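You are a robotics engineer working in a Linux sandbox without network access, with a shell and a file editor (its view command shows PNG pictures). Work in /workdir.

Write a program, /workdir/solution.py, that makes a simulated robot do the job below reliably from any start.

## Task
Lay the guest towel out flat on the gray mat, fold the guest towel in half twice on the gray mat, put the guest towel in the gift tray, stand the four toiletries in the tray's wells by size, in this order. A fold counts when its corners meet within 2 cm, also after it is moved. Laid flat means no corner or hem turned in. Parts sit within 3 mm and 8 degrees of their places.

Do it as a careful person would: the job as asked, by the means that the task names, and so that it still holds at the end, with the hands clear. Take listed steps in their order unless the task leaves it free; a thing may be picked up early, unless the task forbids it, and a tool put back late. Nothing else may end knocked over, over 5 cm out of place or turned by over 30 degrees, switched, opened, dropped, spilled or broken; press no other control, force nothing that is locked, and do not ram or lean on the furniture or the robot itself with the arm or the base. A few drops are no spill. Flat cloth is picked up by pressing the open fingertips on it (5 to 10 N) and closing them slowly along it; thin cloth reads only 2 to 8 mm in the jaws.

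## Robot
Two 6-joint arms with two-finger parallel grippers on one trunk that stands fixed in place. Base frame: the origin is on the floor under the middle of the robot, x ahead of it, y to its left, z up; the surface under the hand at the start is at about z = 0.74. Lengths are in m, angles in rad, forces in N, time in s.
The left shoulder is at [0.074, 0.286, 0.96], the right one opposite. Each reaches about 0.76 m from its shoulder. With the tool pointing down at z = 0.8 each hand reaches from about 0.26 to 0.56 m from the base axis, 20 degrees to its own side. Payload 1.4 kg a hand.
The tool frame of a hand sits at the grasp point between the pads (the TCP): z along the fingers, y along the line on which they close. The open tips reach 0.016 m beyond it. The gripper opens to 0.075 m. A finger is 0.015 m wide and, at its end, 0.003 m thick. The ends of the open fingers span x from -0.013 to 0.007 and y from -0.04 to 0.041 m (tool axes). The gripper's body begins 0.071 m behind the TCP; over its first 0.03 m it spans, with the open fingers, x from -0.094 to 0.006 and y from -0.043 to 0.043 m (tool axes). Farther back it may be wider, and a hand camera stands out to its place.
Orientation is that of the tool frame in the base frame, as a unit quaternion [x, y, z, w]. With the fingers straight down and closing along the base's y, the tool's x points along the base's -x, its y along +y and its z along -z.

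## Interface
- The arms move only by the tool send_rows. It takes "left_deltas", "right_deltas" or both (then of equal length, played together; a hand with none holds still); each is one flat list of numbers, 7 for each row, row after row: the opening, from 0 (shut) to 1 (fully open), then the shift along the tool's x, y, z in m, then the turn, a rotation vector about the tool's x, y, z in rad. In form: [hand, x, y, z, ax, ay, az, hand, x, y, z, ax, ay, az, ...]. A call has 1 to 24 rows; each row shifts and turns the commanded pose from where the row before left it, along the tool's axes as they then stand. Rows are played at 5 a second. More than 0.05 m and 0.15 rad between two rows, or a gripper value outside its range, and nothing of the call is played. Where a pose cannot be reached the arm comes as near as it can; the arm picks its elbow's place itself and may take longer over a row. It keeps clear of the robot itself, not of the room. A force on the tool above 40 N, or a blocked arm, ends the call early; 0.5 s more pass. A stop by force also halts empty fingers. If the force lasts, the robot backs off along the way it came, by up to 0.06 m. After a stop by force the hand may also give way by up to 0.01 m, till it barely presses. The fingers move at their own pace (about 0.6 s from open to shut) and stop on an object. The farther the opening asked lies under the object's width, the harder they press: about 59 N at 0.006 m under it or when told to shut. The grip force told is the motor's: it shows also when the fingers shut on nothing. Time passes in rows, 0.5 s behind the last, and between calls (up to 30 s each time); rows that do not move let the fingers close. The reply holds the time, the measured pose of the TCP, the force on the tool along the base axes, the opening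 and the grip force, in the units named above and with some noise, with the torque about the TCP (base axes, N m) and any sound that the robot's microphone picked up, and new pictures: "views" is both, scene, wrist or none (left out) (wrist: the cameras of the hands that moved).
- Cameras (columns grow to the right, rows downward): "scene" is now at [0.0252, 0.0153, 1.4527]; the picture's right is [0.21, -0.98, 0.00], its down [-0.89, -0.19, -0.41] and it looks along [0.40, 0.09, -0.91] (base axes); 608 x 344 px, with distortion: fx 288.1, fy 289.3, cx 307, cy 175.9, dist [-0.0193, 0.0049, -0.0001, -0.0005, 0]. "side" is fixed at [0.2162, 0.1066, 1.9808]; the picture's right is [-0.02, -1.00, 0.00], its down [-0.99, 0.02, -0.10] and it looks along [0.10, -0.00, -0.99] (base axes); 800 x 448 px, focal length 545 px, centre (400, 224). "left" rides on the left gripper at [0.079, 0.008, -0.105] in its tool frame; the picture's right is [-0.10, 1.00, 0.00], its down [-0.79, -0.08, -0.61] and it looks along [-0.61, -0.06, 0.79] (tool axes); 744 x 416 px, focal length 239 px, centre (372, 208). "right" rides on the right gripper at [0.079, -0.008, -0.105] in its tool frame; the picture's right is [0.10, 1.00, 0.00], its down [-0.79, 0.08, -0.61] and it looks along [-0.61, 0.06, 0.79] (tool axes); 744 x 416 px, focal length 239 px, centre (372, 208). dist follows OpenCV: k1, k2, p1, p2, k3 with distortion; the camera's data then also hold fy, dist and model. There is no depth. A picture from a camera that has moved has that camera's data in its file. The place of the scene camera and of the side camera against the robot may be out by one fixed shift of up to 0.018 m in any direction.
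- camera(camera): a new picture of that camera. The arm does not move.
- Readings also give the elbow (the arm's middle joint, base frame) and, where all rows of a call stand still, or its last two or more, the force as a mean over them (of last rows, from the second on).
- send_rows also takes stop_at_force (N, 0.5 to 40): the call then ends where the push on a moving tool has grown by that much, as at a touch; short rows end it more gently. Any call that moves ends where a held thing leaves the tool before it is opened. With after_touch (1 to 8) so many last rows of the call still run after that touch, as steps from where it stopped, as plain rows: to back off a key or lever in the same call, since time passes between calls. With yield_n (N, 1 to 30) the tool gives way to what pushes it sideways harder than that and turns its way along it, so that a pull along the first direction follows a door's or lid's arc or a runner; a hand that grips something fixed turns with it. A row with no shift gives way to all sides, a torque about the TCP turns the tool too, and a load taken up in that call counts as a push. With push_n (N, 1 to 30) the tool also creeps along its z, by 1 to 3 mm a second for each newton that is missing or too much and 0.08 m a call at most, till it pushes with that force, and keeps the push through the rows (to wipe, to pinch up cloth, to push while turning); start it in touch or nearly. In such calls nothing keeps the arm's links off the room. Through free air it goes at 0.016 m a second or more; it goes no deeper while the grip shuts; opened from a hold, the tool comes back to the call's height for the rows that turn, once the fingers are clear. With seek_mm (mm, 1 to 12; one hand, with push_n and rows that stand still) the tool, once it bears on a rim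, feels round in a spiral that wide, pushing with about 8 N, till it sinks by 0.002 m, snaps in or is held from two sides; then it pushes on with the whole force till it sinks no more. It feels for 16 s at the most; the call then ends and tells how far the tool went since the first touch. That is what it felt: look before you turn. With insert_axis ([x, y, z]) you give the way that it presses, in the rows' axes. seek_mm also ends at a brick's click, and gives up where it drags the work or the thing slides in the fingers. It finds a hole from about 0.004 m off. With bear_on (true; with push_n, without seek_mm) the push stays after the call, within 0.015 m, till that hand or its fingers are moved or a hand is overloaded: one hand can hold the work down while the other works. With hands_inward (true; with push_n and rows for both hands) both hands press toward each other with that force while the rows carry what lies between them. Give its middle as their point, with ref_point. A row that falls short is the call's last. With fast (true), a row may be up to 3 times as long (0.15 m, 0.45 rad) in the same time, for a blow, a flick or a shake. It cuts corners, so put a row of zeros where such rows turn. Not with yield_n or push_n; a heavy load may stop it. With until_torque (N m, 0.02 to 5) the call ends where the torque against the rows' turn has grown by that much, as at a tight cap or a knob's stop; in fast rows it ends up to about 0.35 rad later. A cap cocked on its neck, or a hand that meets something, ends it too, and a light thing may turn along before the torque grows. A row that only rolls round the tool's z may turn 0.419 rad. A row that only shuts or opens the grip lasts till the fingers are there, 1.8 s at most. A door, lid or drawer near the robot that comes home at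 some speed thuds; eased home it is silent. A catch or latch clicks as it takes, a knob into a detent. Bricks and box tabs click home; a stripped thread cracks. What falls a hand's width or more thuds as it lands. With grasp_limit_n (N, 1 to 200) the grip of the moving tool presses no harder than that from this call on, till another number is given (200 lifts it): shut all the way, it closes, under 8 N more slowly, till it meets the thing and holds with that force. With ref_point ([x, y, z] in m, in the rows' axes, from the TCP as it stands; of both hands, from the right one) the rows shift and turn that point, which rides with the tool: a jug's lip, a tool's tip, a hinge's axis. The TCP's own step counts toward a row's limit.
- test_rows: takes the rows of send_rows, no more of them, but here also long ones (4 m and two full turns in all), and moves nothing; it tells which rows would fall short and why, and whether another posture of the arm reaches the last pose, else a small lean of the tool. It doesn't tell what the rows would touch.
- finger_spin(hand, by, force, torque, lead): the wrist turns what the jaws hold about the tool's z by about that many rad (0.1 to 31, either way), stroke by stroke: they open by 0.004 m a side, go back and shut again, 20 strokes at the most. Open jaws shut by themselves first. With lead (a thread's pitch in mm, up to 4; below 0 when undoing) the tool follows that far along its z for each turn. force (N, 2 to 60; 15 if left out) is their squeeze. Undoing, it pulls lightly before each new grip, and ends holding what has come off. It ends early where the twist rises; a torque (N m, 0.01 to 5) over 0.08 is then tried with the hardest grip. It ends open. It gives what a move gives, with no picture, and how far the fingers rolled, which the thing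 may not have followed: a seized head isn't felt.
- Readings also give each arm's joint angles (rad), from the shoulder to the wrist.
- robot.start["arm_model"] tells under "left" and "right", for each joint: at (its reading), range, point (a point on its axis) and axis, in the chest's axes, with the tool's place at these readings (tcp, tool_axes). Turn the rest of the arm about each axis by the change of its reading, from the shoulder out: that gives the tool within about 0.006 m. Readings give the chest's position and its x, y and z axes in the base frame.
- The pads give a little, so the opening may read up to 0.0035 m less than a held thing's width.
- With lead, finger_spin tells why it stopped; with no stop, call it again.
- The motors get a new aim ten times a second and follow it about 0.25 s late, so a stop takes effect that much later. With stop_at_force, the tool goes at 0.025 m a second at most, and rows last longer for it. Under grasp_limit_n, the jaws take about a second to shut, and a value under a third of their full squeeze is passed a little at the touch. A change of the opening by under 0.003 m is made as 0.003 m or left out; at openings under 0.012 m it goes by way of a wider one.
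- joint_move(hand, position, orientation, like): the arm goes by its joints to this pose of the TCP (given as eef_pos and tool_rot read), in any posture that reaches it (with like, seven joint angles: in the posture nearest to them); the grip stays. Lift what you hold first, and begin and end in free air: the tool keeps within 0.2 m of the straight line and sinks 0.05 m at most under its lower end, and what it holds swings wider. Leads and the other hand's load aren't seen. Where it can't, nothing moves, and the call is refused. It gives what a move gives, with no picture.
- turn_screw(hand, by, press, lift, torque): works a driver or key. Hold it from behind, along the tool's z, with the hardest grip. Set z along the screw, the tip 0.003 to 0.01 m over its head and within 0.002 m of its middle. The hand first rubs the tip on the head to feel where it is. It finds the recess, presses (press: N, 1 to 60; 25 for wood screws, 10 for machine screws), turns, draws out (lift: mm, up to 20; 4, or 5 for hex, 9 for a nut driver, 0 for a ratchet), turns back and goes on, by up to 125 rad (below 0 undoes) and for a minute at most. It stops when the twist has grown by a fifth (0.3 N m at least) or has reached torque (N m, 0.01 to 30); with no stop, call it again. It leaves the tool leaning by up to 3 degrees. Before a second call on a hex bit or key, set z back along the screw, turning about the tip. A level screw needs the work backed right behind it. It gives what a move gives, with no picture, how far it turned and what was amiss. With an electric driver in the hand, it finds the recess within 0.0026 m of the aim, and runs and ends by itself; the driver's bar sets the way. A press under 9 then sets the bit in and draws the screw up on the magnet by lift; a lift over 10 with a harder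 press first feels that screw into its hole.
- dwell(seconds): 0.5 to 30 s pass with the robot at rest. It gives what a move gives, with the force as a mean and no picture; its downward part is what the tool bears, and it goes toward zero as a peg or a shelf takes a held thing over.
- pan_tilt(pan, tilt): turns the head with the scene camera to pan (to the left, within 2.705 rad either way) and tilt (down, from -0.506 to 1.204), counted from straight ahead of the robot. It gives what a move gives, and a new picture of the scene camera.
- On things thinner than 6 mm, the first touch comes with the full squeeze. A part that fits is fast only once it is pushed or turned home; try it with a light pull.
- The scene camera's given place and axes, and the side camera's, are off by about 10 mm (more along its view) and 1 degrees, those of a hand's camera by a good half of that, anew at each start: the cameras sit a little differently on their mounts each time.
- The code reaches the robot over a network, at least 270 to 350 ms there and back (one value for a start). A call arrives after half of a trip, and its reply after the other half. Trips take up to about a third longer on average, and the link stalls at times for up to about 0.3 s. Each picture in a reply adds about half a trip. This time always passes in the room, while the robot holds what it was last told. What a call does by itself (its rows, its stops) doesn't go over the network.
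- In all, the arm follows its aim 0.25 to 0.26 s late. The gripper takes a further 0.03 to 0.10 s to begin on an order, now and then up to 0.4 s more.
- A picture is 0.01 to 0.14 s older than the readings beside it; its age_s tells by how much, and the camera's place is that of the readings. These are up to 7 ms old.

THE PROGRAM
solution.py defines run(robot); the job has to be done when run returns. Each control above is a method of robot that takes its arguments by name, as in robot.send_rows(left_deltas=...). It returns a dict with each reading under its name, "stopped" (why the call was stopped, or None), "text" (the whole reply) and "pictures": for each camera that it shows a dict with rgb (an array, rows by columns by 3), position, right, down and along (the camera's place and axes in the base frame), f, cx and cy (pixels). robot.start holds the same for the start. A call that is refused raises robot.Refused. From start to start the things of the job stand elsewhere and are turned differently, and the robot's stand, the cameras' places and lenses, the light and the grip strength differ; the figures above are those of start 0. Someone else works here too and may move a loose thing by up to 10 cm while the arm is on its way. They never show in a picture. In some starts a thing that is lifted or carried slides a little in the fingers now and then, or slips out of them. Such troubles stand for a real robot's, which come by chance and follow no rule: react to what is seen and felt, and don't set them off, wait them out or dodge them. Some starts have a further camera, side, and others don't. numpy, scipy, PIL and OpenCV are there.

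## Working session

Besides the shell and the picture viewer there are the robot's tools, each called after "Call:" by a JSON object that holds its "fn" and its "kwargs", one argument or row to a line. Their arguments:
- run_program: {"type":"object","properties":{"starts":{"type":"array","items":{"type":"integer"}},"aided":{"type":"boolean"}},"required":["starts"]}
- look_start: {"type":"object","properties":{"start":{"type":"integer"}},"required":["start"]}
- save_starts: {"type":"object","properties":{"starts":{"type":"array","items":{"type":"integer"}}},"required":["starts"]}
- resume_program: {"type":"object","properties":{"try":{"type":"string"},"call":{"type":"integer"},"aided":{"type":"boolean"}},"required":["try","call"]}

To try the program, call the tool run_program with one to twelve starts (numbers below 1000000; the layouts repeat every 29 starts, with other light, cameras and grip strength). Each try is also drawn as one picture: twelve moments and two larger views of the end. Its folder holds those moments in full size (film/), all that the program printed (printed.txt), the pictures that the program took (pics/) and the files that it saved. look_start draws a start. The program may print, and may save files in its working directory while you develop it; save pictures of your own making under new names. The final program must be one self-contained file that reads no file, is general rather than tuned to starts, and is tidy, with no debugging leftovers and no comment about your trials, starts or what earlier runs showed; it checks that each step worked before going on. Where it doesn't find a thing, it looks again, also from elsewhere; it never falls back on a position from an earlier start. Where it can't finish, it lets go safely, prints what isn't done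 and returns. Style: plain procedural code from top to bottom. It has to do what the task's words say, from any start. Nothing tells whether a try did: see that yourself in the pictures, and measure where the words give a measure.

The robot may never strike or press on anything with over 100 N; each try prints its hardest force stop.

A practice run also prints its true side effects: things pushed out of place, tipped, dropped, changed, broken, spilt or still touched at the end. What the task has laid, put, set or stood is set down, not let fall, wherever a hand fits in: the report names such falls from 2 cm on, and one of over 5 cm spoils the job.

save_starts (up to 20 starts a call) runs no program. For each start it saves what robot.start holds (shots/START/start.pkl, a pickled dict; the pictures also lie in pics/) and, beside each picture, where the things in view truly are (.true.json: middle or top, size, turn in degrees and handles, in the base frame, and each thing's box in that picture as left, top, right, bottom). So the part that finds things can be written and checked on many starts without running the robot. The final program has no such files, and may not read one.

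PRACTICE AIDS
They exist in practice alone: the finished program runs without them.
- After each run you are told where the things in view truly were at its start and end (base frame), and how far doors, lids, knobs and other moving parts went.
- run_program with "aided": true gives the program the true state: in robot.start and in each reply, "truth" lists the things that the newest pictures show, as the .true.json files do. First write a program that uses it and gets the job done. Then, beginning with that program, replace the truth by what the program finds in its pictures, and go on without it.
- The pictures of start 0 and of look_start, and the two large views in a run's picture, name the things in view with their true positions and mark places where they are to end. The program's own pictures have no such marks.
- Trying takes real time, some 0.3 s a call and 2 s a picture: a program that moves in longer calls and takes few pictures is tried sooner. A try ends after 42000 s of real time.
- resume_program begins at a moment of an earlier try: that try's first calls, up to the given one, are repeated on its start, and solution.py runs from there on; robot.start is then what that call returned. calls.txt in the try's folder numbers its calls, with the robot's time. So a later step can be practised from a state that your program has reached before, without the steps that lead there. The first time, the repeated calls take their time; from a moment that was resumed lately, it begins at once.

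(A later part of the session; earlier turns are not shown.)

```bash
cd /workdir; ls; ls src tools tmp runs | head -150; wc -l src/*.py
```

```text
__pycache__
pics
runs
shots
solution.py
src
start0
tmp
tools
runs:
003_start0
004_start0
004_start29
004_start58
005_start0
005_start1
005_start15
005_start25
005_start29
005_start36
005_start38
005_start58
005_start65
005_start67
005_start7
005_start9
006_start0
006_start100
006_start117
006_start151
006_start189
006_start219
006_start257
006_start269
006_start31
006_start312
006_start329
006_start62
007_start0
007_start29
008_start0
008_start100
008_start117
008_start151
008_start189
008_start219
008_start257
008_start269
008_start31
008_start312
008_start329
008_start62
009_start0
010_start0
011_start0
012_start0
013_start0
014_start0
015_start123
015_start166
015_start180
015_start215
015_start235
015_start277
015_start314
015_start338
015_start348
015_start44
015_start60
015_start97
016_start132
016_start163
016_start194
016_start224
016_start256
016_start288
016_start296
016_start3
016_start327
016_start34
016_start68
016_start99
017_start106
017_start11
017_start138
017_start171
017_start198
017_start213
017_start253
017_start284
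017_start318
017_start345
017_start43
017_start75
018_start108
018_start121
018_start173
018_start176
018_start22
018_start220
018_start240
018_start273
018_start294
018_start339
018_start53
018_start71
019_start111
019_start118
019_start149
019_start191
019_start209
019_start241
019_start275
019_start309
019_start341
019_start369
019_start41
019_start86
020_start33
020_start42
020_start50
021_start59
021_start88
021_start91

src:
a_base.py
b_move.py
c_see.py
d_survey.py
dev.py
e_tray.py
f_hand.py
g_towel.py
h_cloth.py
i_fold.py
j_things.py
k_wells.py
old
x2.py
x3.py
x4.py
x5.py
x6.py
x7.py
x8.py
x9.py
xp.py

tmp:
a.png
armfit.py
armfit2.py
b.png
c.png
c1.py
caltest.py
cam.py
chain.py
   138 src/a_base.py
   113 src/b_move.py
   229 src/c_see.py
   148 src/d_survey.py
    72 src/dev.py
    88 src/e_tray.py
   136 src/f_hand.py
   120 src/g_towel.py
   298 src/h_cloth.py
   133 src/i_fold.py
   136 src/j_things.py
   313 src/k_wells.py
   107 src/x2.py
    63 src/x3.py
    69 src/x4.py
    21 src/x5.py
    33 src/x6.py
    37 src/x7.py
     8 src/x8.py
    25 src/x9.py
    25 src/xp.py
  2312 total
```

```bash
cd /workdir; cat src/a_base.py src/b_move.py src/f_hand.py
```

```text
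import re

import numpy as np
import cv2
from scipy import ndimage
from scipy.spatial import cKDTree
from scipy.spatial.transform import Rotation

HANDS = ("left", "right")
SIDE = {"left": 1.0, "right": -1.0}
UP = np.array([0.0, 0.0, 1.0])
JAW = 0.075
TIP = 0.016
TABLE = 0.74

state = {}


def unit(v):
    v = np.asarray(v, float)
    return v / np.maximum(np.linalg.norm(v, axis=-1, keepdims=True), 1e-12)


def length(v):
    return np.linalg.norm(v, axis=-1)


def turn(vector):
    return cv2.Rodrigues(np.asarray(vector, float))[0]


def turn_vector(matrix):
    return Rotation.from_matrix(matrix).as_rotvec()


def wrap(angle, period=2 * np.pi):
    return (angle + period / 2) % period - period / 2


def heading(v):
    return float(np.arctan2(v[1], v[0]))


def ray(angle):
    return np.stack([np.cos(angle), np.sin(angle)], -1)


def left_of(v):
    return np.asarray(v)[..., 1::-1] * [-1, 1]


def at(xy, z):
    xy = np.asarray(xy, float)[..., :2]
    return np.concatenate([xy, np.zeros_like(xy[..., :1]) + np.asarray(z)[..., None]], -1)


# ---------------------------------------------------------------- the arms

LOW = np.array([-2.58, -1.535, 0.035, -1.535, 0.035, -2.059])
HIGH = np.array([3.02, 2.059, 3.054, 1.535, 3.106, 2.059])
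UPPER_ARM, FOREARM, CROOK = 0.264, np.hypot(0.245, 0.06), np.arctan2(0.06, 0.245)
WRIST = np.array([-0.044, 0.0, -0.1664])


def arm_base(hand):
    return np.array([0.06, 0.3 * SIDE[hand]])


def bearing(hand, p):
    return heading(np.asarray(p)[:2] - arm_base(hand))


def tool_axes(yaw, tilt=0.0, toward=0.0):
    """Fingers down, turned by yaw, then leaned so that they point toward a heading."""
    lean = turn(np.array([np.sin(toward), -np.cos(toward), 0.0]) * tilt)
    return lean @ turn(UP * yaw) @ np.diag([-1.0, 1.0, -1.0])


def joint_angles(hand, p, R):
    """Joint angles for tool poses (any leading shape), and the arm's spare length."""
    wrist = p + R @ WRIST
    d = wrist[..., :2] - arm_base(hand)
    azimuth = np.arctan2(d[..., 1], d[..., 0])
    out = at(ray(azimuth), 0.0)
    across = at(left_of(out), 0.0)
    z = R[..., 2]
    pitch = np.arctan2((z * out).sum(-1), z[..., 2]) % (2 * np.pi)
    hinge = out * np.cos(pitch)[..., None] - UP * np.sin(pitch)[..., None]
    swing = np.arcsin(np.clip((z * across).sum(-1), -1, 1))
    roll = np.arctan2(-(hinge * R[..., 1]).sum(-1), (hinge * R[..., 0]).sum(-1))
    r = length(d) - 0.02 - 0.074 * np.sin(pitch)
    h = wrist[..., 2] - 0.96 - 0.074 * np.cos(pitch)
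    span = np.hypot(r, h)
    bend = np.arccos(np.clip((span ** 2 - UPPER_ARM ** 2 - FOREARM ** 2) / (2 * UPPER_ARM * FOREARM), -1, 1))
    shoulder = np.arctan2(r, h) - np.arctan2(FOREARM * np.sin(bend), UPPER_ARM + FOREARM * np.cos(bend))
    elbow = bend + CROOK
    s = SIDE[hand]
    q = np.stack([-s * azimuth, shoulder, elbow, pitch - shoulder - elbow, np.pi / 2 + s * swing, -s * roll], -1)
    return q, UPPER_ARM + FOREARM - span


def reach_margin(hand, p, R):
    """How far inside its limits the arm is at these poses, in rad; below zero is out of reach."""
    q, spare = joint_angles(hand, p, R)
    return np.minimum(np.minimum(q - LOW, HIGH - q).min(-1), spare * 10)


def joint_lines(hand, p, R):
    """Each joint's axis, a point on it, and the lever at which the hand's weight bends it."""
    q = joint_angles(hand, p, R)[0]
    out = at(ray(-SIDE[hand] * q[0]), 0.0)
    across = at(left_of(out), 0.0)
    pitches = np.array([np.pi / 2, q[1], q[1] + q[2] - CROOK, q[1:4].sum(), q[1:4].sum() + np.pi / 2])
    links = np.outer(np.sin(pitches), out) + np.outer(np.cos(pitches), UP)
    points = at(arm_base(hand), 0.96) + np.cumsum(links * [[0.02], [UPPER_ARM], [FOREARM], [0.074], [0]], 0)
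    points = np.vstack([at(arm_base(hand), 0.96), points])
    levers = (points[5] + 0.05 * R[:, 2] - points) @ out * [0, 1, 1, 1, 0, 0]
    return [UP, across, across, across, links[4], R[:, 2]], points, levers


def true_pose(hand, p, R, error=None, lines=None):
    """Where the tool really is at a reading; error holds six joint offsets, a sag and a shift."""
    error = state["error"][hand] if error is None else error
    axes, points, levers = lines or joint_lines(hand, p, R)
    for k in range(5, -1, -1):
        bent = turn(axes[k] * (error[k] + error[6] * levers[k]))
        p, R = points[k] + bent @ (p - points[k]), bent @ R
    return p + error[7:10], R


def reading_for(hand, p, R):
    """The reading at which the tool really is at this pose."""
    read_p, read_R = p, R
    for _ in range(4):
        got_p, got_R = true_pose(hand, read_p, read_R)
        read_p, read_R = read_p + p - got_p, turn(turn_vector(R @ got_R.T)) @ read_R
    return read_p, read_R


# ---------------------------------------------------------------- moving

def reading(hand, reply=None):
    reply = reply or state["reply"]
    return np.array(reply[hand + "_eef_pos"]), Rotation.from_quat(reply[hand + "_tool_rot"]).as_matrix()


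def measured(hand):
    return true_pose(hand, *reading(hand))


def fingertip(hand):
    p, R = measured(hand)
    return p + R[:, 2] * TIP


def grip_width(hand):
    return state["reply"][hand + "_grip_width"]


def begin(robot):
    state.clear()
    state.update(robot=robot, reply=robot.start, head=np.zeros(6), cast={}, solids={}, things={})
    state["error"] = {h: np.zeros(13) for h in HANDS}
    state["mount"] = {h: np.zeros(3) for h in HANDS}
    state["sent"] = {h: reading(h) for h in HANDS}
    state["aim"] = {h: reading(h) for h in HANDS}
    state["jaw"] = {h: min(grip_width(h), JAW) for h in HANDS}


def step(p=None, R=None, jaw=None, rows=1):
    """One leg of a path; what is left out stays as it was."""
    return p, R, jaw, rows


def move(paths, speed=0.045, views=None, **options):
    """Play paths of equally many legs, one for each hand that moves; speed is in m a row.

    Returns whether they were played to their end."""
    fast = speed > 0.045
    spin = 0.33 if fast else 0.125
    poses = {h: [(*state["aim"][h], state["jaw"][h])] for h in paths}
    for legs in zip(*paths.values()):
        ends, count = {}, 1
        for hand, (p, R, jaw, rows) in zip(paths, legs):
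            p0, R0, jaw0 = poses[hand][-1]
            shift = np.zeros(3) if p is None else np.asarray(p, float) - p0
            twist = np.zeros(3) if R is None else turn_vector(R0.T @ R)
            ends[hand] = shift, twist, 0.0 if jaw is None else jaw - jaw0
            count = max(count, rows, int(np.ceil(max(length(shift) / speed, length(twist) / spin) - 1e-6)))
        for hand, (shift, twist, widen) in ends.items():
            p0, R0, jaw0 = poses[hand][-1]
            poses[hand] += [(p0 + shift * t, R0 @ turn(twist * t), jaw0 + widen * t)
                            for t in np.arange(1, count + 1) / count]
    total, first, misses = len(next(iter(poses.values()))) - 1, 0, 0
    while first < total:
        last = min(first + 24, total)
        call, sent = dict(options), {}
        for hand, track in poses.items():
            rows, sent[hand] = [], [state["sent"][hand]]
            for before, (p, R, jaw) in zip(track[first:last], track[first + 1:last + 1]):
                p0, R0 = sent[hand][-1]
                still = length(p - before[0]) < 1e-9 and np.abs(R - before[1]).max() < 1e-9
                p1, R1 = (p0, R0) if still else reading_for(hand, p, R)
                shift, twist = R0.T @ (p1 - p0), turn_vector(R0.T @ R1) * (not still)
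                scale = 1 / max(1, length(shift) / (0.149 if fast else 0.0495), length(twist) / (0.44 if fast else 0.148))
                rows += [np.clip(jaw / JAW, 0, 1), *shift * scale, *twist * scale]
                sent[hand].append((p0 + R0 @ shift * scale, R0 @ turn(twist * scale)))
            call[hand + "_deltas"] = [float(v) for v in rows]
        if fast:
            call["fast"] = True
        if views and last == total:
            call["views"] = views
        reply = state["reply"] = state["robot"].send_rows(**call)
        short = {h: int(row) for h, row in re.findall(r"(left|right) hand out of reach.*?row (\d+)", reply["text"])}
        played = min(short.values(), default=last - first)
        for hand, track in poses.items():
            state["sent"][hand] = sent[hand][played]
            state["aim"][hand], state["jaw"][hand] = track[first + played][:2], track[first + played][2]
            p, R = reading(hand)
            astray = length(p - sent[hand][played][0]) > (0.05 if state["jaw"][hand] == 0 else 0.03)
            if reply["stopped"] or hand in short or "push_n" in options or astray:
                row = np.argmin([length(q - p) + 0.1 * length(turn_vector(R.T @ Q)) - 1e-6 * k
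                                 for k, (q, Q) in enumerate(sent[hand])])
                state["sent"][hand] = p, R if hand in short or reply["stopped"] else sent[hand][row][1]
                state["aim"][hand] = true_pose(hand, *state["sent"][hand])
                if reply["stopped"]:
                    state["jaw"][hand] = track[first + max(row, 1)][2]
        first, misses = first + max(played, 1), misses + bool(short)
        if reply["stopped"] or misses > 8:
            return False
    return all(length(state["aim"][h][0] - track[-1][0]) < 0.015 for h, track in poses.items()) or not short


def correct(goals, views=None):
    """Aim the soft arms past their goals (position and axes) by what they miss, and come to rest there from above."""
    paths = {}
    for hand, (p, R) in goals.items():
        (now_p, now_R), (aim_p, aim_R) = measured(hand), state["aim"][hand]
        shift, twist = p - now_p, turn_vector(R @ now_R.T)
        aim_p = aim_p + shift * min(1.0, 0.03 / max(length(shift), 1e-9))
        aim_R = turn(twist * min(0.8, 0.15 / max(length(twist), 1e-9))) @ aim_R
        paths[hand] = [step(aim_p + UP * 0.006, aim_R), step(aim_p, rows=2), step(rows=3)]
    return move(paths, views=views)


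def settle(goals, within=0.002, tries=2):
    for _ in range(tries):
        off = {h: (p, R) for h, (p, R) in goals.items()
               if length(p - measured(h)[0]) > within or length(turn_vector(R @ measured(h)[1].T)) > 0.025}
        if not off or not correct(off):
            break


# ---------------------------------------------------------------- room for the hands

PLATE_EDGE, PLATE_TOP, PLATE_HALF = 0.16, 0.875, 0.45
SAFE, ROLL = 0.875, 1.95
EASES = np.stack(np.meshgrid([0, 0.12, -0.12, 0.25, -0.25, 0.45, -0.45, 0.7, -0.7], np.arange(-18, 19) * 0.08,
                             np.arange(-18, 19) * 0.08), -1).reshape(-1, 3)


def grip_axes(angles):
    """Tool axes from yaw, cant (the fingers lean along their closing line) and tilt (they lean toward the yaw)."""
    return Rotation.from_euler("ZXY", np.asarray(angles, float) * [1, 1, -1] + [0, 0, np.pi]).as_matrix()


def grip_angles(R):
    yaw, cant, rest = Rotation.from_matrix(R).as_euler("ZXY")
    return np.array([yaw, cant, wrap(np.pi - rest)])


def box_points(low, high, count):
    grid = np.stack(np.meshgrid(*[np.linspace(a, b, n) for a, b, n in zip(low, high, count)], indexing="ij"), -1)
    return grid[((grid == low) | (grid == high)).any(-1)]


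def hand_points(hand, jaw):
    """Points on the fingers, the gripper's body, the camera and the wrist, in the tool frame."""
    along = np.linspace(0.15, 1, 6)[:, None, None]
    base = box_points([-0.06, 0, -0.06], [0.013, 0.024, -0.06], (4, 2, 1))
    tip = np.column_stack([np.interp(base[:, 0], [-0.06, 0.013], [-0.007, 0.007]), base[:, 1] / 8, np.full(len(base), TIP)])
    finger = (tip + along * (base - tip)).reshape(-1, 3) + [0, jaw / 2, 0]
    camera = box_points([-0.012] * 3, [0.012] * 3, (2, 2, 2)) @ turn([0, 0.66, 0])
    camera = np.vstack([camera, np.outer([0.3, 0.6], [-0.09, 0, 0.02])]) + [0.088, 0.009 * SIDE[hand], -0.116]
    ring = at(ray(np.arange(8) * np.pi / 4) * 0.04, 0.0) + WRIST * [1, 1, 0]
    return np.vstack([finger, finger * [1, -1, 1], box_points([-0.1, -0.058, -0.105], [0.012, 0.058, -0.062], (5, 5, 2)),
                      camera, ring - UP * 0.13, ring - UP * 0.17, ring - UP * 0.21])


def clearance(points, without=()):
    """How far points are from the table, the robot's plate and all that stands on the table."""
    x, z = points[..., 0], points[..., 2]
    gap = np.minimum(z - MAT_TOP, np.maximum(x - PLATE_EDGE, np.maximum(z - PLATE_TOP, np.abs(points[..., 1]) - PLATE_HALF)))
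    for name, (pose, half, rounding, top) in state["solids"].items():
        low = z < top + 0.02
        if name not in without and low.any():
            beside = box_distance(in_frame(points[low], pose), half) - rounding
            gap[low] = np.minimum(gap[low], np.maximum(beside, z[low] - top))
    return gap


def shortfall(hand, tips, axes, jaw=0.0, without=()):
    """By how much fingertip poses miss the arm's reach or the room that the hand needs; zero where they don't."""
    places = tips - axes[..., 2] * TIP
    lack = np.maximum(1 - reach_margin(hand, places, axes) / 0.09, 0)
    tried = np.argsort(lack, kind="stable")[:np.clip((lack == 0).sum(), 12, 300)]
    points = hand_points(hand, jaw)
    room = clearance(places[tried, None] + points @ axes[tried].transpose(0, 2, 1), without)
    lack += 20
    lack[tried] += np.maximum(np.minimum(0.007, (TIP - points[:, 2]) * 0.1) - room, 0).max(-1) / 0.005 - 20
    return np.where(lack < 1e-9, 0.0, lack)


def cheapest(options, cost, lack_of):
    """The cheapest option that lacks nothing, and its cost; failing that, the nearest one, at a cost above 10."""
    best = None, np.inf
    for part in filter(len, np.split(np.argsort(cost), [1, 40, 300, 1200, 4000])):
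        lack = lack_of(options[part])
        price = np.where(lack > 0, 10 + lack + 0.1 * cost[part], cost[part])
        if price.min() < best[1]:
            best = options[part[price.argmin()]], price.min()
        if best[1] < 10:
            break
    return best


def eased(hand, tip, wish, jaw=0.0, without=()):
    """The angles nearest to the wished ones that reach and room allow at a fingertip place, and their cost."""
    yaw = bearing(hand, tip) + np.clip(wrap(wish[0] - bearing(hand, tip)), -ROLL, ROLL)
    options = np.array([yaw, wish[1], wish[2]]) + EASES
    cost = length(EASES * [1.2, 0.45, 1]) + 5 * (np.abs(options[:, 1]) > 1.45)
    return cheapest(options, cost, lambda angles: shortfall(hand, tip, grip_axes(angles), jaw, without))


def tip_step(tip, R, jaw=None, rows=1):
    return step(np.asarray(tip) - R[:, 2] * TIP, R, jaw, rows)


def air_step(hand, tip, wish, jaw=None, rows=1):
    angles = eased(hand, tip, wish, state["jaw"][hand] if jaw is None else jaw)[0]
    return tip_step(tip, grip_axes(angles), jaw, rows)


def aimed_tip(hand):
    p, R = state["aim"][hand]
    return p + R[:, 2] * TIP


def unwound(hand, tip, angles):
    """The angles with the yaw as the wrist has to turn to it."""
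    return np.array([bearing(hand, tip) + wrap(angles[0] - bearing(hand, tip)), angles[1], angles[2]])


def aimed_angles(hand):
    return unwound(hand, aimed_tip(hand), grip_angles(state["aim"][hand][1]))


def sweep(hand, start, end, count):
    """Evenly spaced places from one to another that keep round the arm's own base."""
    run = np.linspace(0, 1, count + 1)
    turned, out = (a + (b - a) * run for a, b in zip(*[(bearing(hand, p), length(p[:2] - arm_base(hand))) for p in (start, end)]))
    return at(arm_base(hand) + ray(turned) * out[:, None], start[2] + (end[2] - start[2]) * run)


def way(hand, tip, wish, jaw=None):
    """A path over everything on the table to a fingertip place."""
    start, first, last = aimed_tip(hand), aimed_angles(hand), unwound(hand, tip, wish)
    near = length(tip[:2] - start[:2]) < 0.04 and abs(last[0] - first[0]) < 0.3
    places = sweep(hand, *(at(p, max(p[2], 0 if near else SAFE)) for p in (start, tip)), 4)
    path = [air_step(hand, place, first + (last - first) * k / 4, jaw if k == 4 else None) for k, place in enumerate(places)]
    return path + [air_step(hand, tip, wish, jaw)]


def travel(goals, jaw=None, views=None):
    """Take hands to their goals (fingertip place and wished angles) by way of a safe height."""
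    rest = [step(rows=3 if views else 1)]
    there = move({h: way(h, np.asarray(tip, float), wish, jaw) + rest for h, (tip, wish) in goals.items()}, 0.09, views)
    for hand in goals:
        (p, R), (sent_p, sent_R) = reading(hand), state["sent"][hand]
        if length(p - sent_p) > 0.014 or length(turn_vector(R @ sent_R.T)) > 0.05:
            state["sent"][hand], state["aim"][hand] = (p, R), measured(hand)
    return there


def park(hands):
    away = [h for h in hands if length(state["aim"][h][0] - PARK[h][0]) > 0.03]
    return not away or travel({h: (PARK[h][0] - UP * TIP, grip_angles(PARK[h][1])) for h in away}, JAW)
```

```bash
cd /workdir; cat src/k_wells.py src/x8.py
```

```text
# ---------------------------------------------------------------- standing the toiletries in their wells

SPINS = np.arange(24) * np.pi / 12
GRIP_FORCE = 25.0


def note_tray(pose):
    state["tray"] = pose
    state["solids"].update(tray_solids(pose))
    if "towel" in state["solids"]:
        state["solids"]["towel"] = np.append(from_frame(COMPARTMENT, pose), pose[2]), np.array([0.06, 0.09]), 0.0, 0.785


def well(name, tray=None):
    return at(from_frame([WELL_LINE, WELLS[name][0]], state["tray"] if tray is None else tray), FLOOR)


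def without_load(view):
    """The picture with the towel and the toiletries blanked out."""
    return without_things({**view, "hidden": view["hidden"] | grown(cloth(view) > 0.5, 2)}, state["things"])


def other_views():
    """Pictures of the table from the head and then from the hands, each taken only when it is asked for."""
    park(HANDS)
    yield look("scene")
    for pan in (-0.3, 0.8, 0.3):
        state["reply"] = state["robot"].pan_tilt(pan=pan, tilt=1.1)
        state["pan"] = pan
        yield seen("scene")
    for hand, x, y in (("right", 0.36, -0.28), ("right", 0.33, -0.05), ("left", 0.33, 0.1), ("left", 0.36, 0.45)):
        travel({hand: ([x, y, 0.97], (bearing(hand, [x, y]), 0.0, 0.3))}, JAW, "wrist")
        view = seen(hand)
        park([hand])
        yield view


def take_stock():
    """Note anew where the tray and the toiletries are; returns whether all were found."""
    known, tray = {}, None
    for view in other_views():
        state["things"] = known
        for name in ("pot", "tube", "balm", "vial"):
            pose = known.get(name) or find_thing(without_things(view, known), name, state["mat"][:2], 0.7)
            if pose is not None:
                note_thing(name, *pose)
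        if tray is None:
            tray = tray_near(without_load(view))
        if tray is not None and len(known) == len(TOILETRIES):
            break
    if state.get("pan", 0.3) != 0.3:
        state["robot"].pan_tilt(pan=state.pop("pan") * 0 + 0.3, tilt=1.1)
    if tray is not None and (length(tray - state["tray"]) > 0.03 or length(tray[:2] - state["tray"][:2]) > 0.008):
        note_tray(tray)
    log("stock", tray, [(name, off_truth(name, *pose)) for name, pose in known.items()])
    return tray is not None and len(known) == len(TOILETRIES)


def tray_near(view):
    """The tray's pose in a picture: near where it was last seen, else anywhere; None if it doesn't show."""
    pose, counts = fit_tray(view, state["tray"], (6, 4, 3, 2))
    return pose if counts[1] > max(0.5 * counts[0], 40) else find_tray(view)


def grasp_pose(name, foot, axes, spin, lean):
    """The fingertips' middle and the hand's axes for a grasp across a toiletry's upper part."""
    R = axes @ grip_axes(np.stack(np.broadcast_arrays(spin, 0.0, lean), -1))
    return foot + axes[:, 2] * (TOILETRIES[name][4] - TOILETRIES[name][5] + 0.006) + R[..., 2] * 0.006, R


def best_spin(hand, name, foot, axes, lean, spare):
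    """The turn about a toiletry's axis that leaves arm, hand and camera the most room, and a cost that is above 10 if none does."""
    tips, R = grasp_pose(name, foot, axes, SPINS, lean)
    places = tips - R[..., 2] * TIP
    points = hand_points(hand, min(2 * TOILETRIES[name][0] + spare, JAW))
    margin = np.minimum(*(reach_margin(hand, places + UP * z, R) for z in (-0.005, 0.06)))
    room = clearance(places[:, None] + points @ R.transpose(0, 2, 1), [name]).min(1)
    low = foot + UP * 0.013 + unit(at(R[..., 0], 0.0)) * TOILETRIES[name][0]
    sight = low + np.linspace(0.1, 0.6, 8)[:, None, None] * (places + R @ [0.079, 0.0, -0.105] - low)
    cost = ramp(-margin, -0.4, 0) + 1.5 * ramp(-room, -0.012, 0) + 0.8 * ramp(-clearance(sight, [name]).min(0), -0.01, 0)
    cost += 0.1 * np.abs(joint_angles(hand, places, R)[0][:, 5]) + 10 * (margin < 0.08) + 10 * (room < 0.002)
    return SPINS[cost.argmin()], cost.min() + ramp(length(foot[:2] - arm_base(hand)), 0.4, 0.7)


def plan_move(name, goal, leans):
    """The cost, hand and lean that serve best both where a toiletry is and where it is to stand."""
    return min((best_spin(hand, name, *state["things"][name], lean, 0.02)[1] + abs(lean - 0.1)
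                + best_spin(hand, name, goal, np.eye(3), lean, 0.012)[1], hand, lean) for hand in HANDS for lean in leans)


def free_spots(name):
    """Bare, level places near a toiletry, where it can be stood."""
    spots = plan_grid(0.02, (0.24, -0.25), (0.45, 0.45)).reshape(-1, 2)
    level = box_distance(in_frame(spots, state["mat"]), MAT) < -0.03
    for other, (pose, half, rounding, _) in state["solids"].items():
        beside = box_distance(in_frame(spots, pose), half) - rounding
        level &= np.abs(beside) > 0.03 if other == "board" else (beside > 0.045) | (other == name)
    nearest = np.argsort(length(spots[level] - state["things"][name][0][:2]))
    return [at(spot, ground(spot)) for spot in spots[level][nearest[:40:4]]]


def close_look(hand, name):
    """Find a toiletry anew in the hand's newest picture; returns whether it is there."""
    view = seen(hand)
    pose = find_thing(without_things(view, {"vial", "balm"} & set(state["things"]) - {name}), name, state["things"][name][0][:2], 0.13)
    if pose is None:
        return False
    lying = pose[1][2, 2] < 0.5
    foot, axes, agrees = fit_thing(view, name, *pose, np.array([0.005] * 3 + [0.12 if lying else 0.01] * 2))
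    if agrees < 0.55:
        leaning = fit_thing(view, name, *pose, np.array([0.007] * 3 + [0.22] * 2))
        foot, axes, agrees = leaning if leaning[2] > agrees + 0.2 else (foot, axes, agrees)
    if lying and name == "balm":
        ends = foot + np.array([np.linspace(0.004, 0.016, 9), np.linspace(0.049, 0.061, 9)])[..., None] * axes[:, 2]
        pinkness = np.median(sample(view["red"] - view["yellow"], project(view, ends)), 1)
        if pinkness[0] > pinkness[1]:
            foot, axes = foot + axes[:, 2] * TOILETRIES[name][4], axes * [-1, 1, -1]
        log("pink", pinkness, axes[:, 2])
    log("close", name, round(state["score"], 2), round(agrees, 2), off_truth(name, foot, axes))
    note_thing(name, foot, axes)
    return agrees > 0.4


def approach(hand, name, lean):
    """Bring the open hand over a toiletry by sight; returns the pose for the grasp, or None."""
    reach_down = TOILETRIES[name][5]
    for height in (0.045, 0.012, 0.012, 0.012):
        before = state["things"][name]
        spin, cost = best_spin(hand, name, *before, lean, 0.02)
        tip, R = grasp_pose(name, *before, spin, lean)
        log("pick", name, hand, lean, spin, round(cost, 2))
        if cost > 10 or not travel({hand: (tip + UP * (reach_down + height), grip_angles(R))}, JAW, "wrist") or not close_look(hand, name):
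            return None
        foot, axes = state["things"][name]
        if height < 0.02 and length(foot - before[0]) < 0.012:
            return tip_step(*grasp_pose(name, foot, axes, heading(-(axes.T @ R)[:, 0]), lean))[:2]
    return None


def pick(hand, name, p, R):
    """Grasp a toiletry at a pose; returns its foot and axes in the tool frame, or None."""
    width, over = 2 * TOILETRIES[name][0], measured(hand)[0][2] - p[2]
    correct({hand: (p + UP * over, R)})
    if not move({hand: [step(jaw=min(width + 0.02, JAW)), step(state["aim"][hand][0] - UP * over, rows=5), step(rows=2)]}):
        return None
    settle({hand: (p, R)}, 0.003, 1)
    move({hand: [step(jaw=0.0), step(rows=2)]}, grasp_limit_n=GRIP_FORCE, views="wrist")
    log("gripped", grip_width(hand), state["reply"][hand + "_finger_force"], measured(hand)[0] - p)
    (p, R), (foot, axes) = measured(hand), state["things"][name]
    pitch = np.arctan2(*(R.T @ axes)[::2, 2])
    return (R.T @ (foot - p) * [1, 0, 1], turn([0, pitch, 0])) if abs(grip_width(hand) - width) < 0.007 else None


def in_hand(hand, name, held):
    """The held toiletry's foot and axes in the tool frame, as the hand's newest picture shows them, or None."""
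    view = seen(hand)
    p, R = view["tool"]
    firm, slid = (fit_thing(view, name, p + R @ held[0], R @ held[1], np.array(spread))
                  for spread in ([0.003, 0.001, 0.003, 0.01, 0.02], [0.008, 0.001, 0.008, 0.02, 0.2]))
    foot, axes, agrees = slid if slid[2] > firm[2] + 0.12 else firm
    log("held", name, R.T @ (foot - p), R.T @ axes[:, 2], round(firm[2], 2), round(slid[2], 2), off_truth(name, foot, axes))
    state["things"][name] = foot, axes
    return (R.T @ (foot - p), R.T @ axes) if agrees > 0.35 and grip_width(hand) > TOILETRIES[name][0] else None


def standing_pose(hand, held, foot):
    """The tool's pose, near its present one, that stands what it holds upright with its foot at a place."""
    R = measured(hand)[1]
    R = upright(R @ held[1][:, 2]).T @ R
    return foot - R @ held[0], R


def bring(hand, name, held, lean, goal):
    """Lift a held toiletry and carry it, as low as what stands around allows, until it hangs over a place."""
    tip, R = grasp_pose(name, goal + UP * 0.026, np.eye(3), best_spin(hand, name, goal, np.eye(3), lean, 0.012)[0], lean)
    ring = held[0] + at(ray(SPINS[::2]) * TOILETRIES[name][0], 0.0) @ held[1].T
    points = np.vstack([ring, hand_points(hand, 2 * TOILETRIES[name][0])])
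    start, first, last = aimed_tip(hand) + UP * 0.022, aimed_angles(hand), unwound(hand, tip, grip_angles(R))
    count = 4 + int(max(length(tip - start) / 0.025, length(last - first) / 0.15))
    places, angles = sweep(hand, start, tip, count), np.linspace(first, last, count + 1)
    lifts = np.arange(12) * 0.008
    needed = []
    for place, wish in zip(places, angles):
        p, R = air_step(hand, place, wish)[:2]
        around = p + points @ R.T + np.array([[0, 0, 0], [1, 1, 0], [1, -1, 0], [-1, 1, 0], [-1, -1, 0]])[:, None] * 0.004
        free = clearance(around + lifts[:, None, None, None] * UP, [name]).min((1, 2)) > 0.006
        needed.append(lifts[free.argmax() if free.any() else -1])
    places[:, 2] += ndimage.maximum_filter1d(needed, 5)
    log("bring", places[:, 2].max(), count)
    path = [tip_step(start, state["aim"][hand][1], rows=2)] + [air_step(hand, place, wish) for place, wish in zip(places, angles)]
    return move({hand: path + [air_step(hand, tip, last, rows=2), step(rows=3)]}, 0.04, "wrist")


def well_in_view(hand, name):
    """Where the hand's newest picture shows the bottom of a toiletry's well, or None."""
    view = without_load(seen(hand))

    def sight(x):
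        return nudged(view, np.array([x[4], x[5], 0, 0, 0, -x[3]])), tray_edges(x[:3], view["p"])
    for guess in (lambda: state["tray"], lambda: find_tray(view)):
        pose = guess()
        if pose is not None:
            x, counts = fit_outlines([(sight, range(6))], np.append(pose, [0, 0, 0]), [0.01, 0.01, 0.04, 0.003, 0.008, 0.008], (16, 11, 8, 5, 3, 2))
            log("tray", x - np.append(state["tray"], [0, 0, 0]), counts)
            if counts[0, 1] > max(0.6 * counts[0, 0], 30):
                note_tray(x[:3])
                fitted = sight(x)[0]
                return view["p"] + view["R"] @ fitted["R"].T @ (well(name) - fitted["p"])
    return None


def push_down(hand, force):
    move({hand: [step(rows=12)]}, push_n=force, insert_axis=(-state["aim"][hand][1][2]).tolist(), views=DEV_VIEWS)


def into_well(hand, name, held):
    """Line the held toiletry up over its well by sight, and press it home; returns whether it went down."""
    misses = 0
    for _ in range(12):
        held = in_hand(hand, name, held)
        bottom = held and well_in_view(hand, name)
        if bottom is None:
            return False
        p, R = measured(hand)
        off = p + R @ held[0] - bottom - UP * (STRIP_TOP - FLOOR + 0.005)
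        log("well", off, (R @ held[1])[:, 2], truth_in_well(name))
        if length(off[:2]) > 0.03:
            return False
        if length(off[:2]) > 0.001 + 0.0005 * misses or abs(off[2]) > 0.004 or (R @ held[1])[2, 2] < np.cos(0.04):
            correct({hand: standing_pose(hand, held, p + R @ held[0] - off)}, "wrist")
            misses += 1
            continue
        push_down(hand, 7.0)
        p, R = measured(hand)
        log("sunk", p + R @ held[0] - bottom, state["reply"][hand + "_ft_force"], truth_in_well(name))
        if (p + R @ held[0] - bottom)[2] < 0.005:
            return True
        move({hand: [step(state["aim"][hand][0] + UP * 0.018, rows=2), step(state["aim"][hand][0] + UP * 0.008, rows=2), step(rows=3)]}, views="wrist")
        misses = 0
    return False


def stand_at(hand, name, held, lean, spot):
    """Stand the held toiletry on a bare place."""
    if bring(hand, name, held, lean, spot):
        held = in_hand(hand, name, held) or held
        correct({hand: standing_pose(hand, held, spot + UP * 0.012)})
    push_down(hand, 4.0)
    note_thing(name, spot, np.eye(3))


def release(hand, name):
    """Open the hand a little, and draw it up."""
    p, jaw = state["aim"][hand][0], min(2 * TOILETRIES[name][0] + 0.014, JAW)
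    move({hand: [step(jaw=jaw, rows=3), step(p + UP * 0.02, rows=2), step(p + UP * 0.06), step(jaw=JAW, rows=3)]}, grasp_limit_n=200, views="wrist")


def in_well(hand, name):
    """Whether the hand's newest picture shows a toiletry upright and down in its well."""
    bottom = well_in_view(hand, name)
    if bottom is None:
        return False
    foot, _, agrees = fit_thing(seen(hand), name, bottom + UP * 0.003, np.eye(3), np.array([0.003, 0.003, 0.006, 0.01, 0.01]))
    log("in well", name, foot - bottom, agrees, truth_in_well(name))
    if agrees < 0.45 or length(foot[:2] - bottom[:2]) > 0.006 or foot[2] - bottom[2] > 0.008:
        return False
    note_thing(name, well(name), np.eye(3))
    return True


def stand_in_well(name):
    """One go at taking a toiletry to its well, or at standing it up if it lies; returns whether it is in its well."""
    lying = state["things"][name][1][2, 2] < 0.5
    goals = free_spots(name) if lying else [well(name)]
    leans = (-0.9, -0.8, -0.7, 0.9, 1.0, 1.1) if lying else np.arange(-8, 10) * 0.1
    plans = [(plan_move(name, goal, leans), goal) for goal in goals]
    (cost, hand, lean), goal = min(plans, key=lambda plan: plan[0][0] + 2 * length(plan[1] - state["things"][name][0]))
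    log("plan", name, round(cost, 2), hand, lean, goal)
    park([other for other in HANDS if other != hand])
    grasp = approach(hand, name, lean)
    if length(state["things"][name][0][:2] - well(name)[:2]) < 0.025 and in_well(hand, name):
        return True
    if grasp is None or lying != (state["things"][name][1][2, 2] < 0.5):
        return False
    held = pick(hand, name, *grasp)
    held, sunk = held and in_hand(hand, name, held), False
    if held and not lying:
        sunk = bring(hand, name, held, lean, goal) and into_well(hand, name, held)
        goal = None if sunk else min(free_spots(name), key=lambda spot: best_spin(hand, name, spot, np.eye(3), lean, 0.012)[1])
    if held and not sunk and grip_width(hand) > TOILETRIES[name][0]:
        stand_at(hand, name, held, lean, goal)
    release(hand, name)
    return sunk and in_well(hand, name)


def stand_toiletries():
    """Stand each toiletry in its well, the widest first; returns the names of those that aren't there in the end."""
    goes, stood = dict.fromkeys(TOILETRIES, 0), set()
    while True:
        take_stock()
        stood = {name for name in stood & set(state["things"]) if length(state["things"][name][0][:2] - well(name)[:2]) < 0.025}
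        to_do = [name for name in TOILETRIES if name in state["things"] and name not in stood and goes[name] < 7]
        if not to_do:
            return [name for name in TOILETRIES if name not in stood]
        for name in to_do:
            goes[name] += 1
            if not stand_in_well(name):
                log("AGAIN", name)
                break
            log("DONE", name)
            stood.add(name)

DEV_VIEWS,DEV_SCENE,DEV_BOTH='wrist','scene','both'
def run(robot):
    n=startno(); robot=Spy(robot); begin(robot)
    ok=survey(); view=look('scene'); note_tray(state['caltray']); board=find_board(view,state['tray'])
    state['solids']['board']=(board,BOARD_HALF,0.0,BOARD_TOP); state['solids']['towel']=None; note_tray(state['tray'])
    log('survey',ok,state['tray'],true_thing('gift tray'))
    log('END',stand_toiletries(),[truth_in_well(k) for k in TOILETRIES])
```

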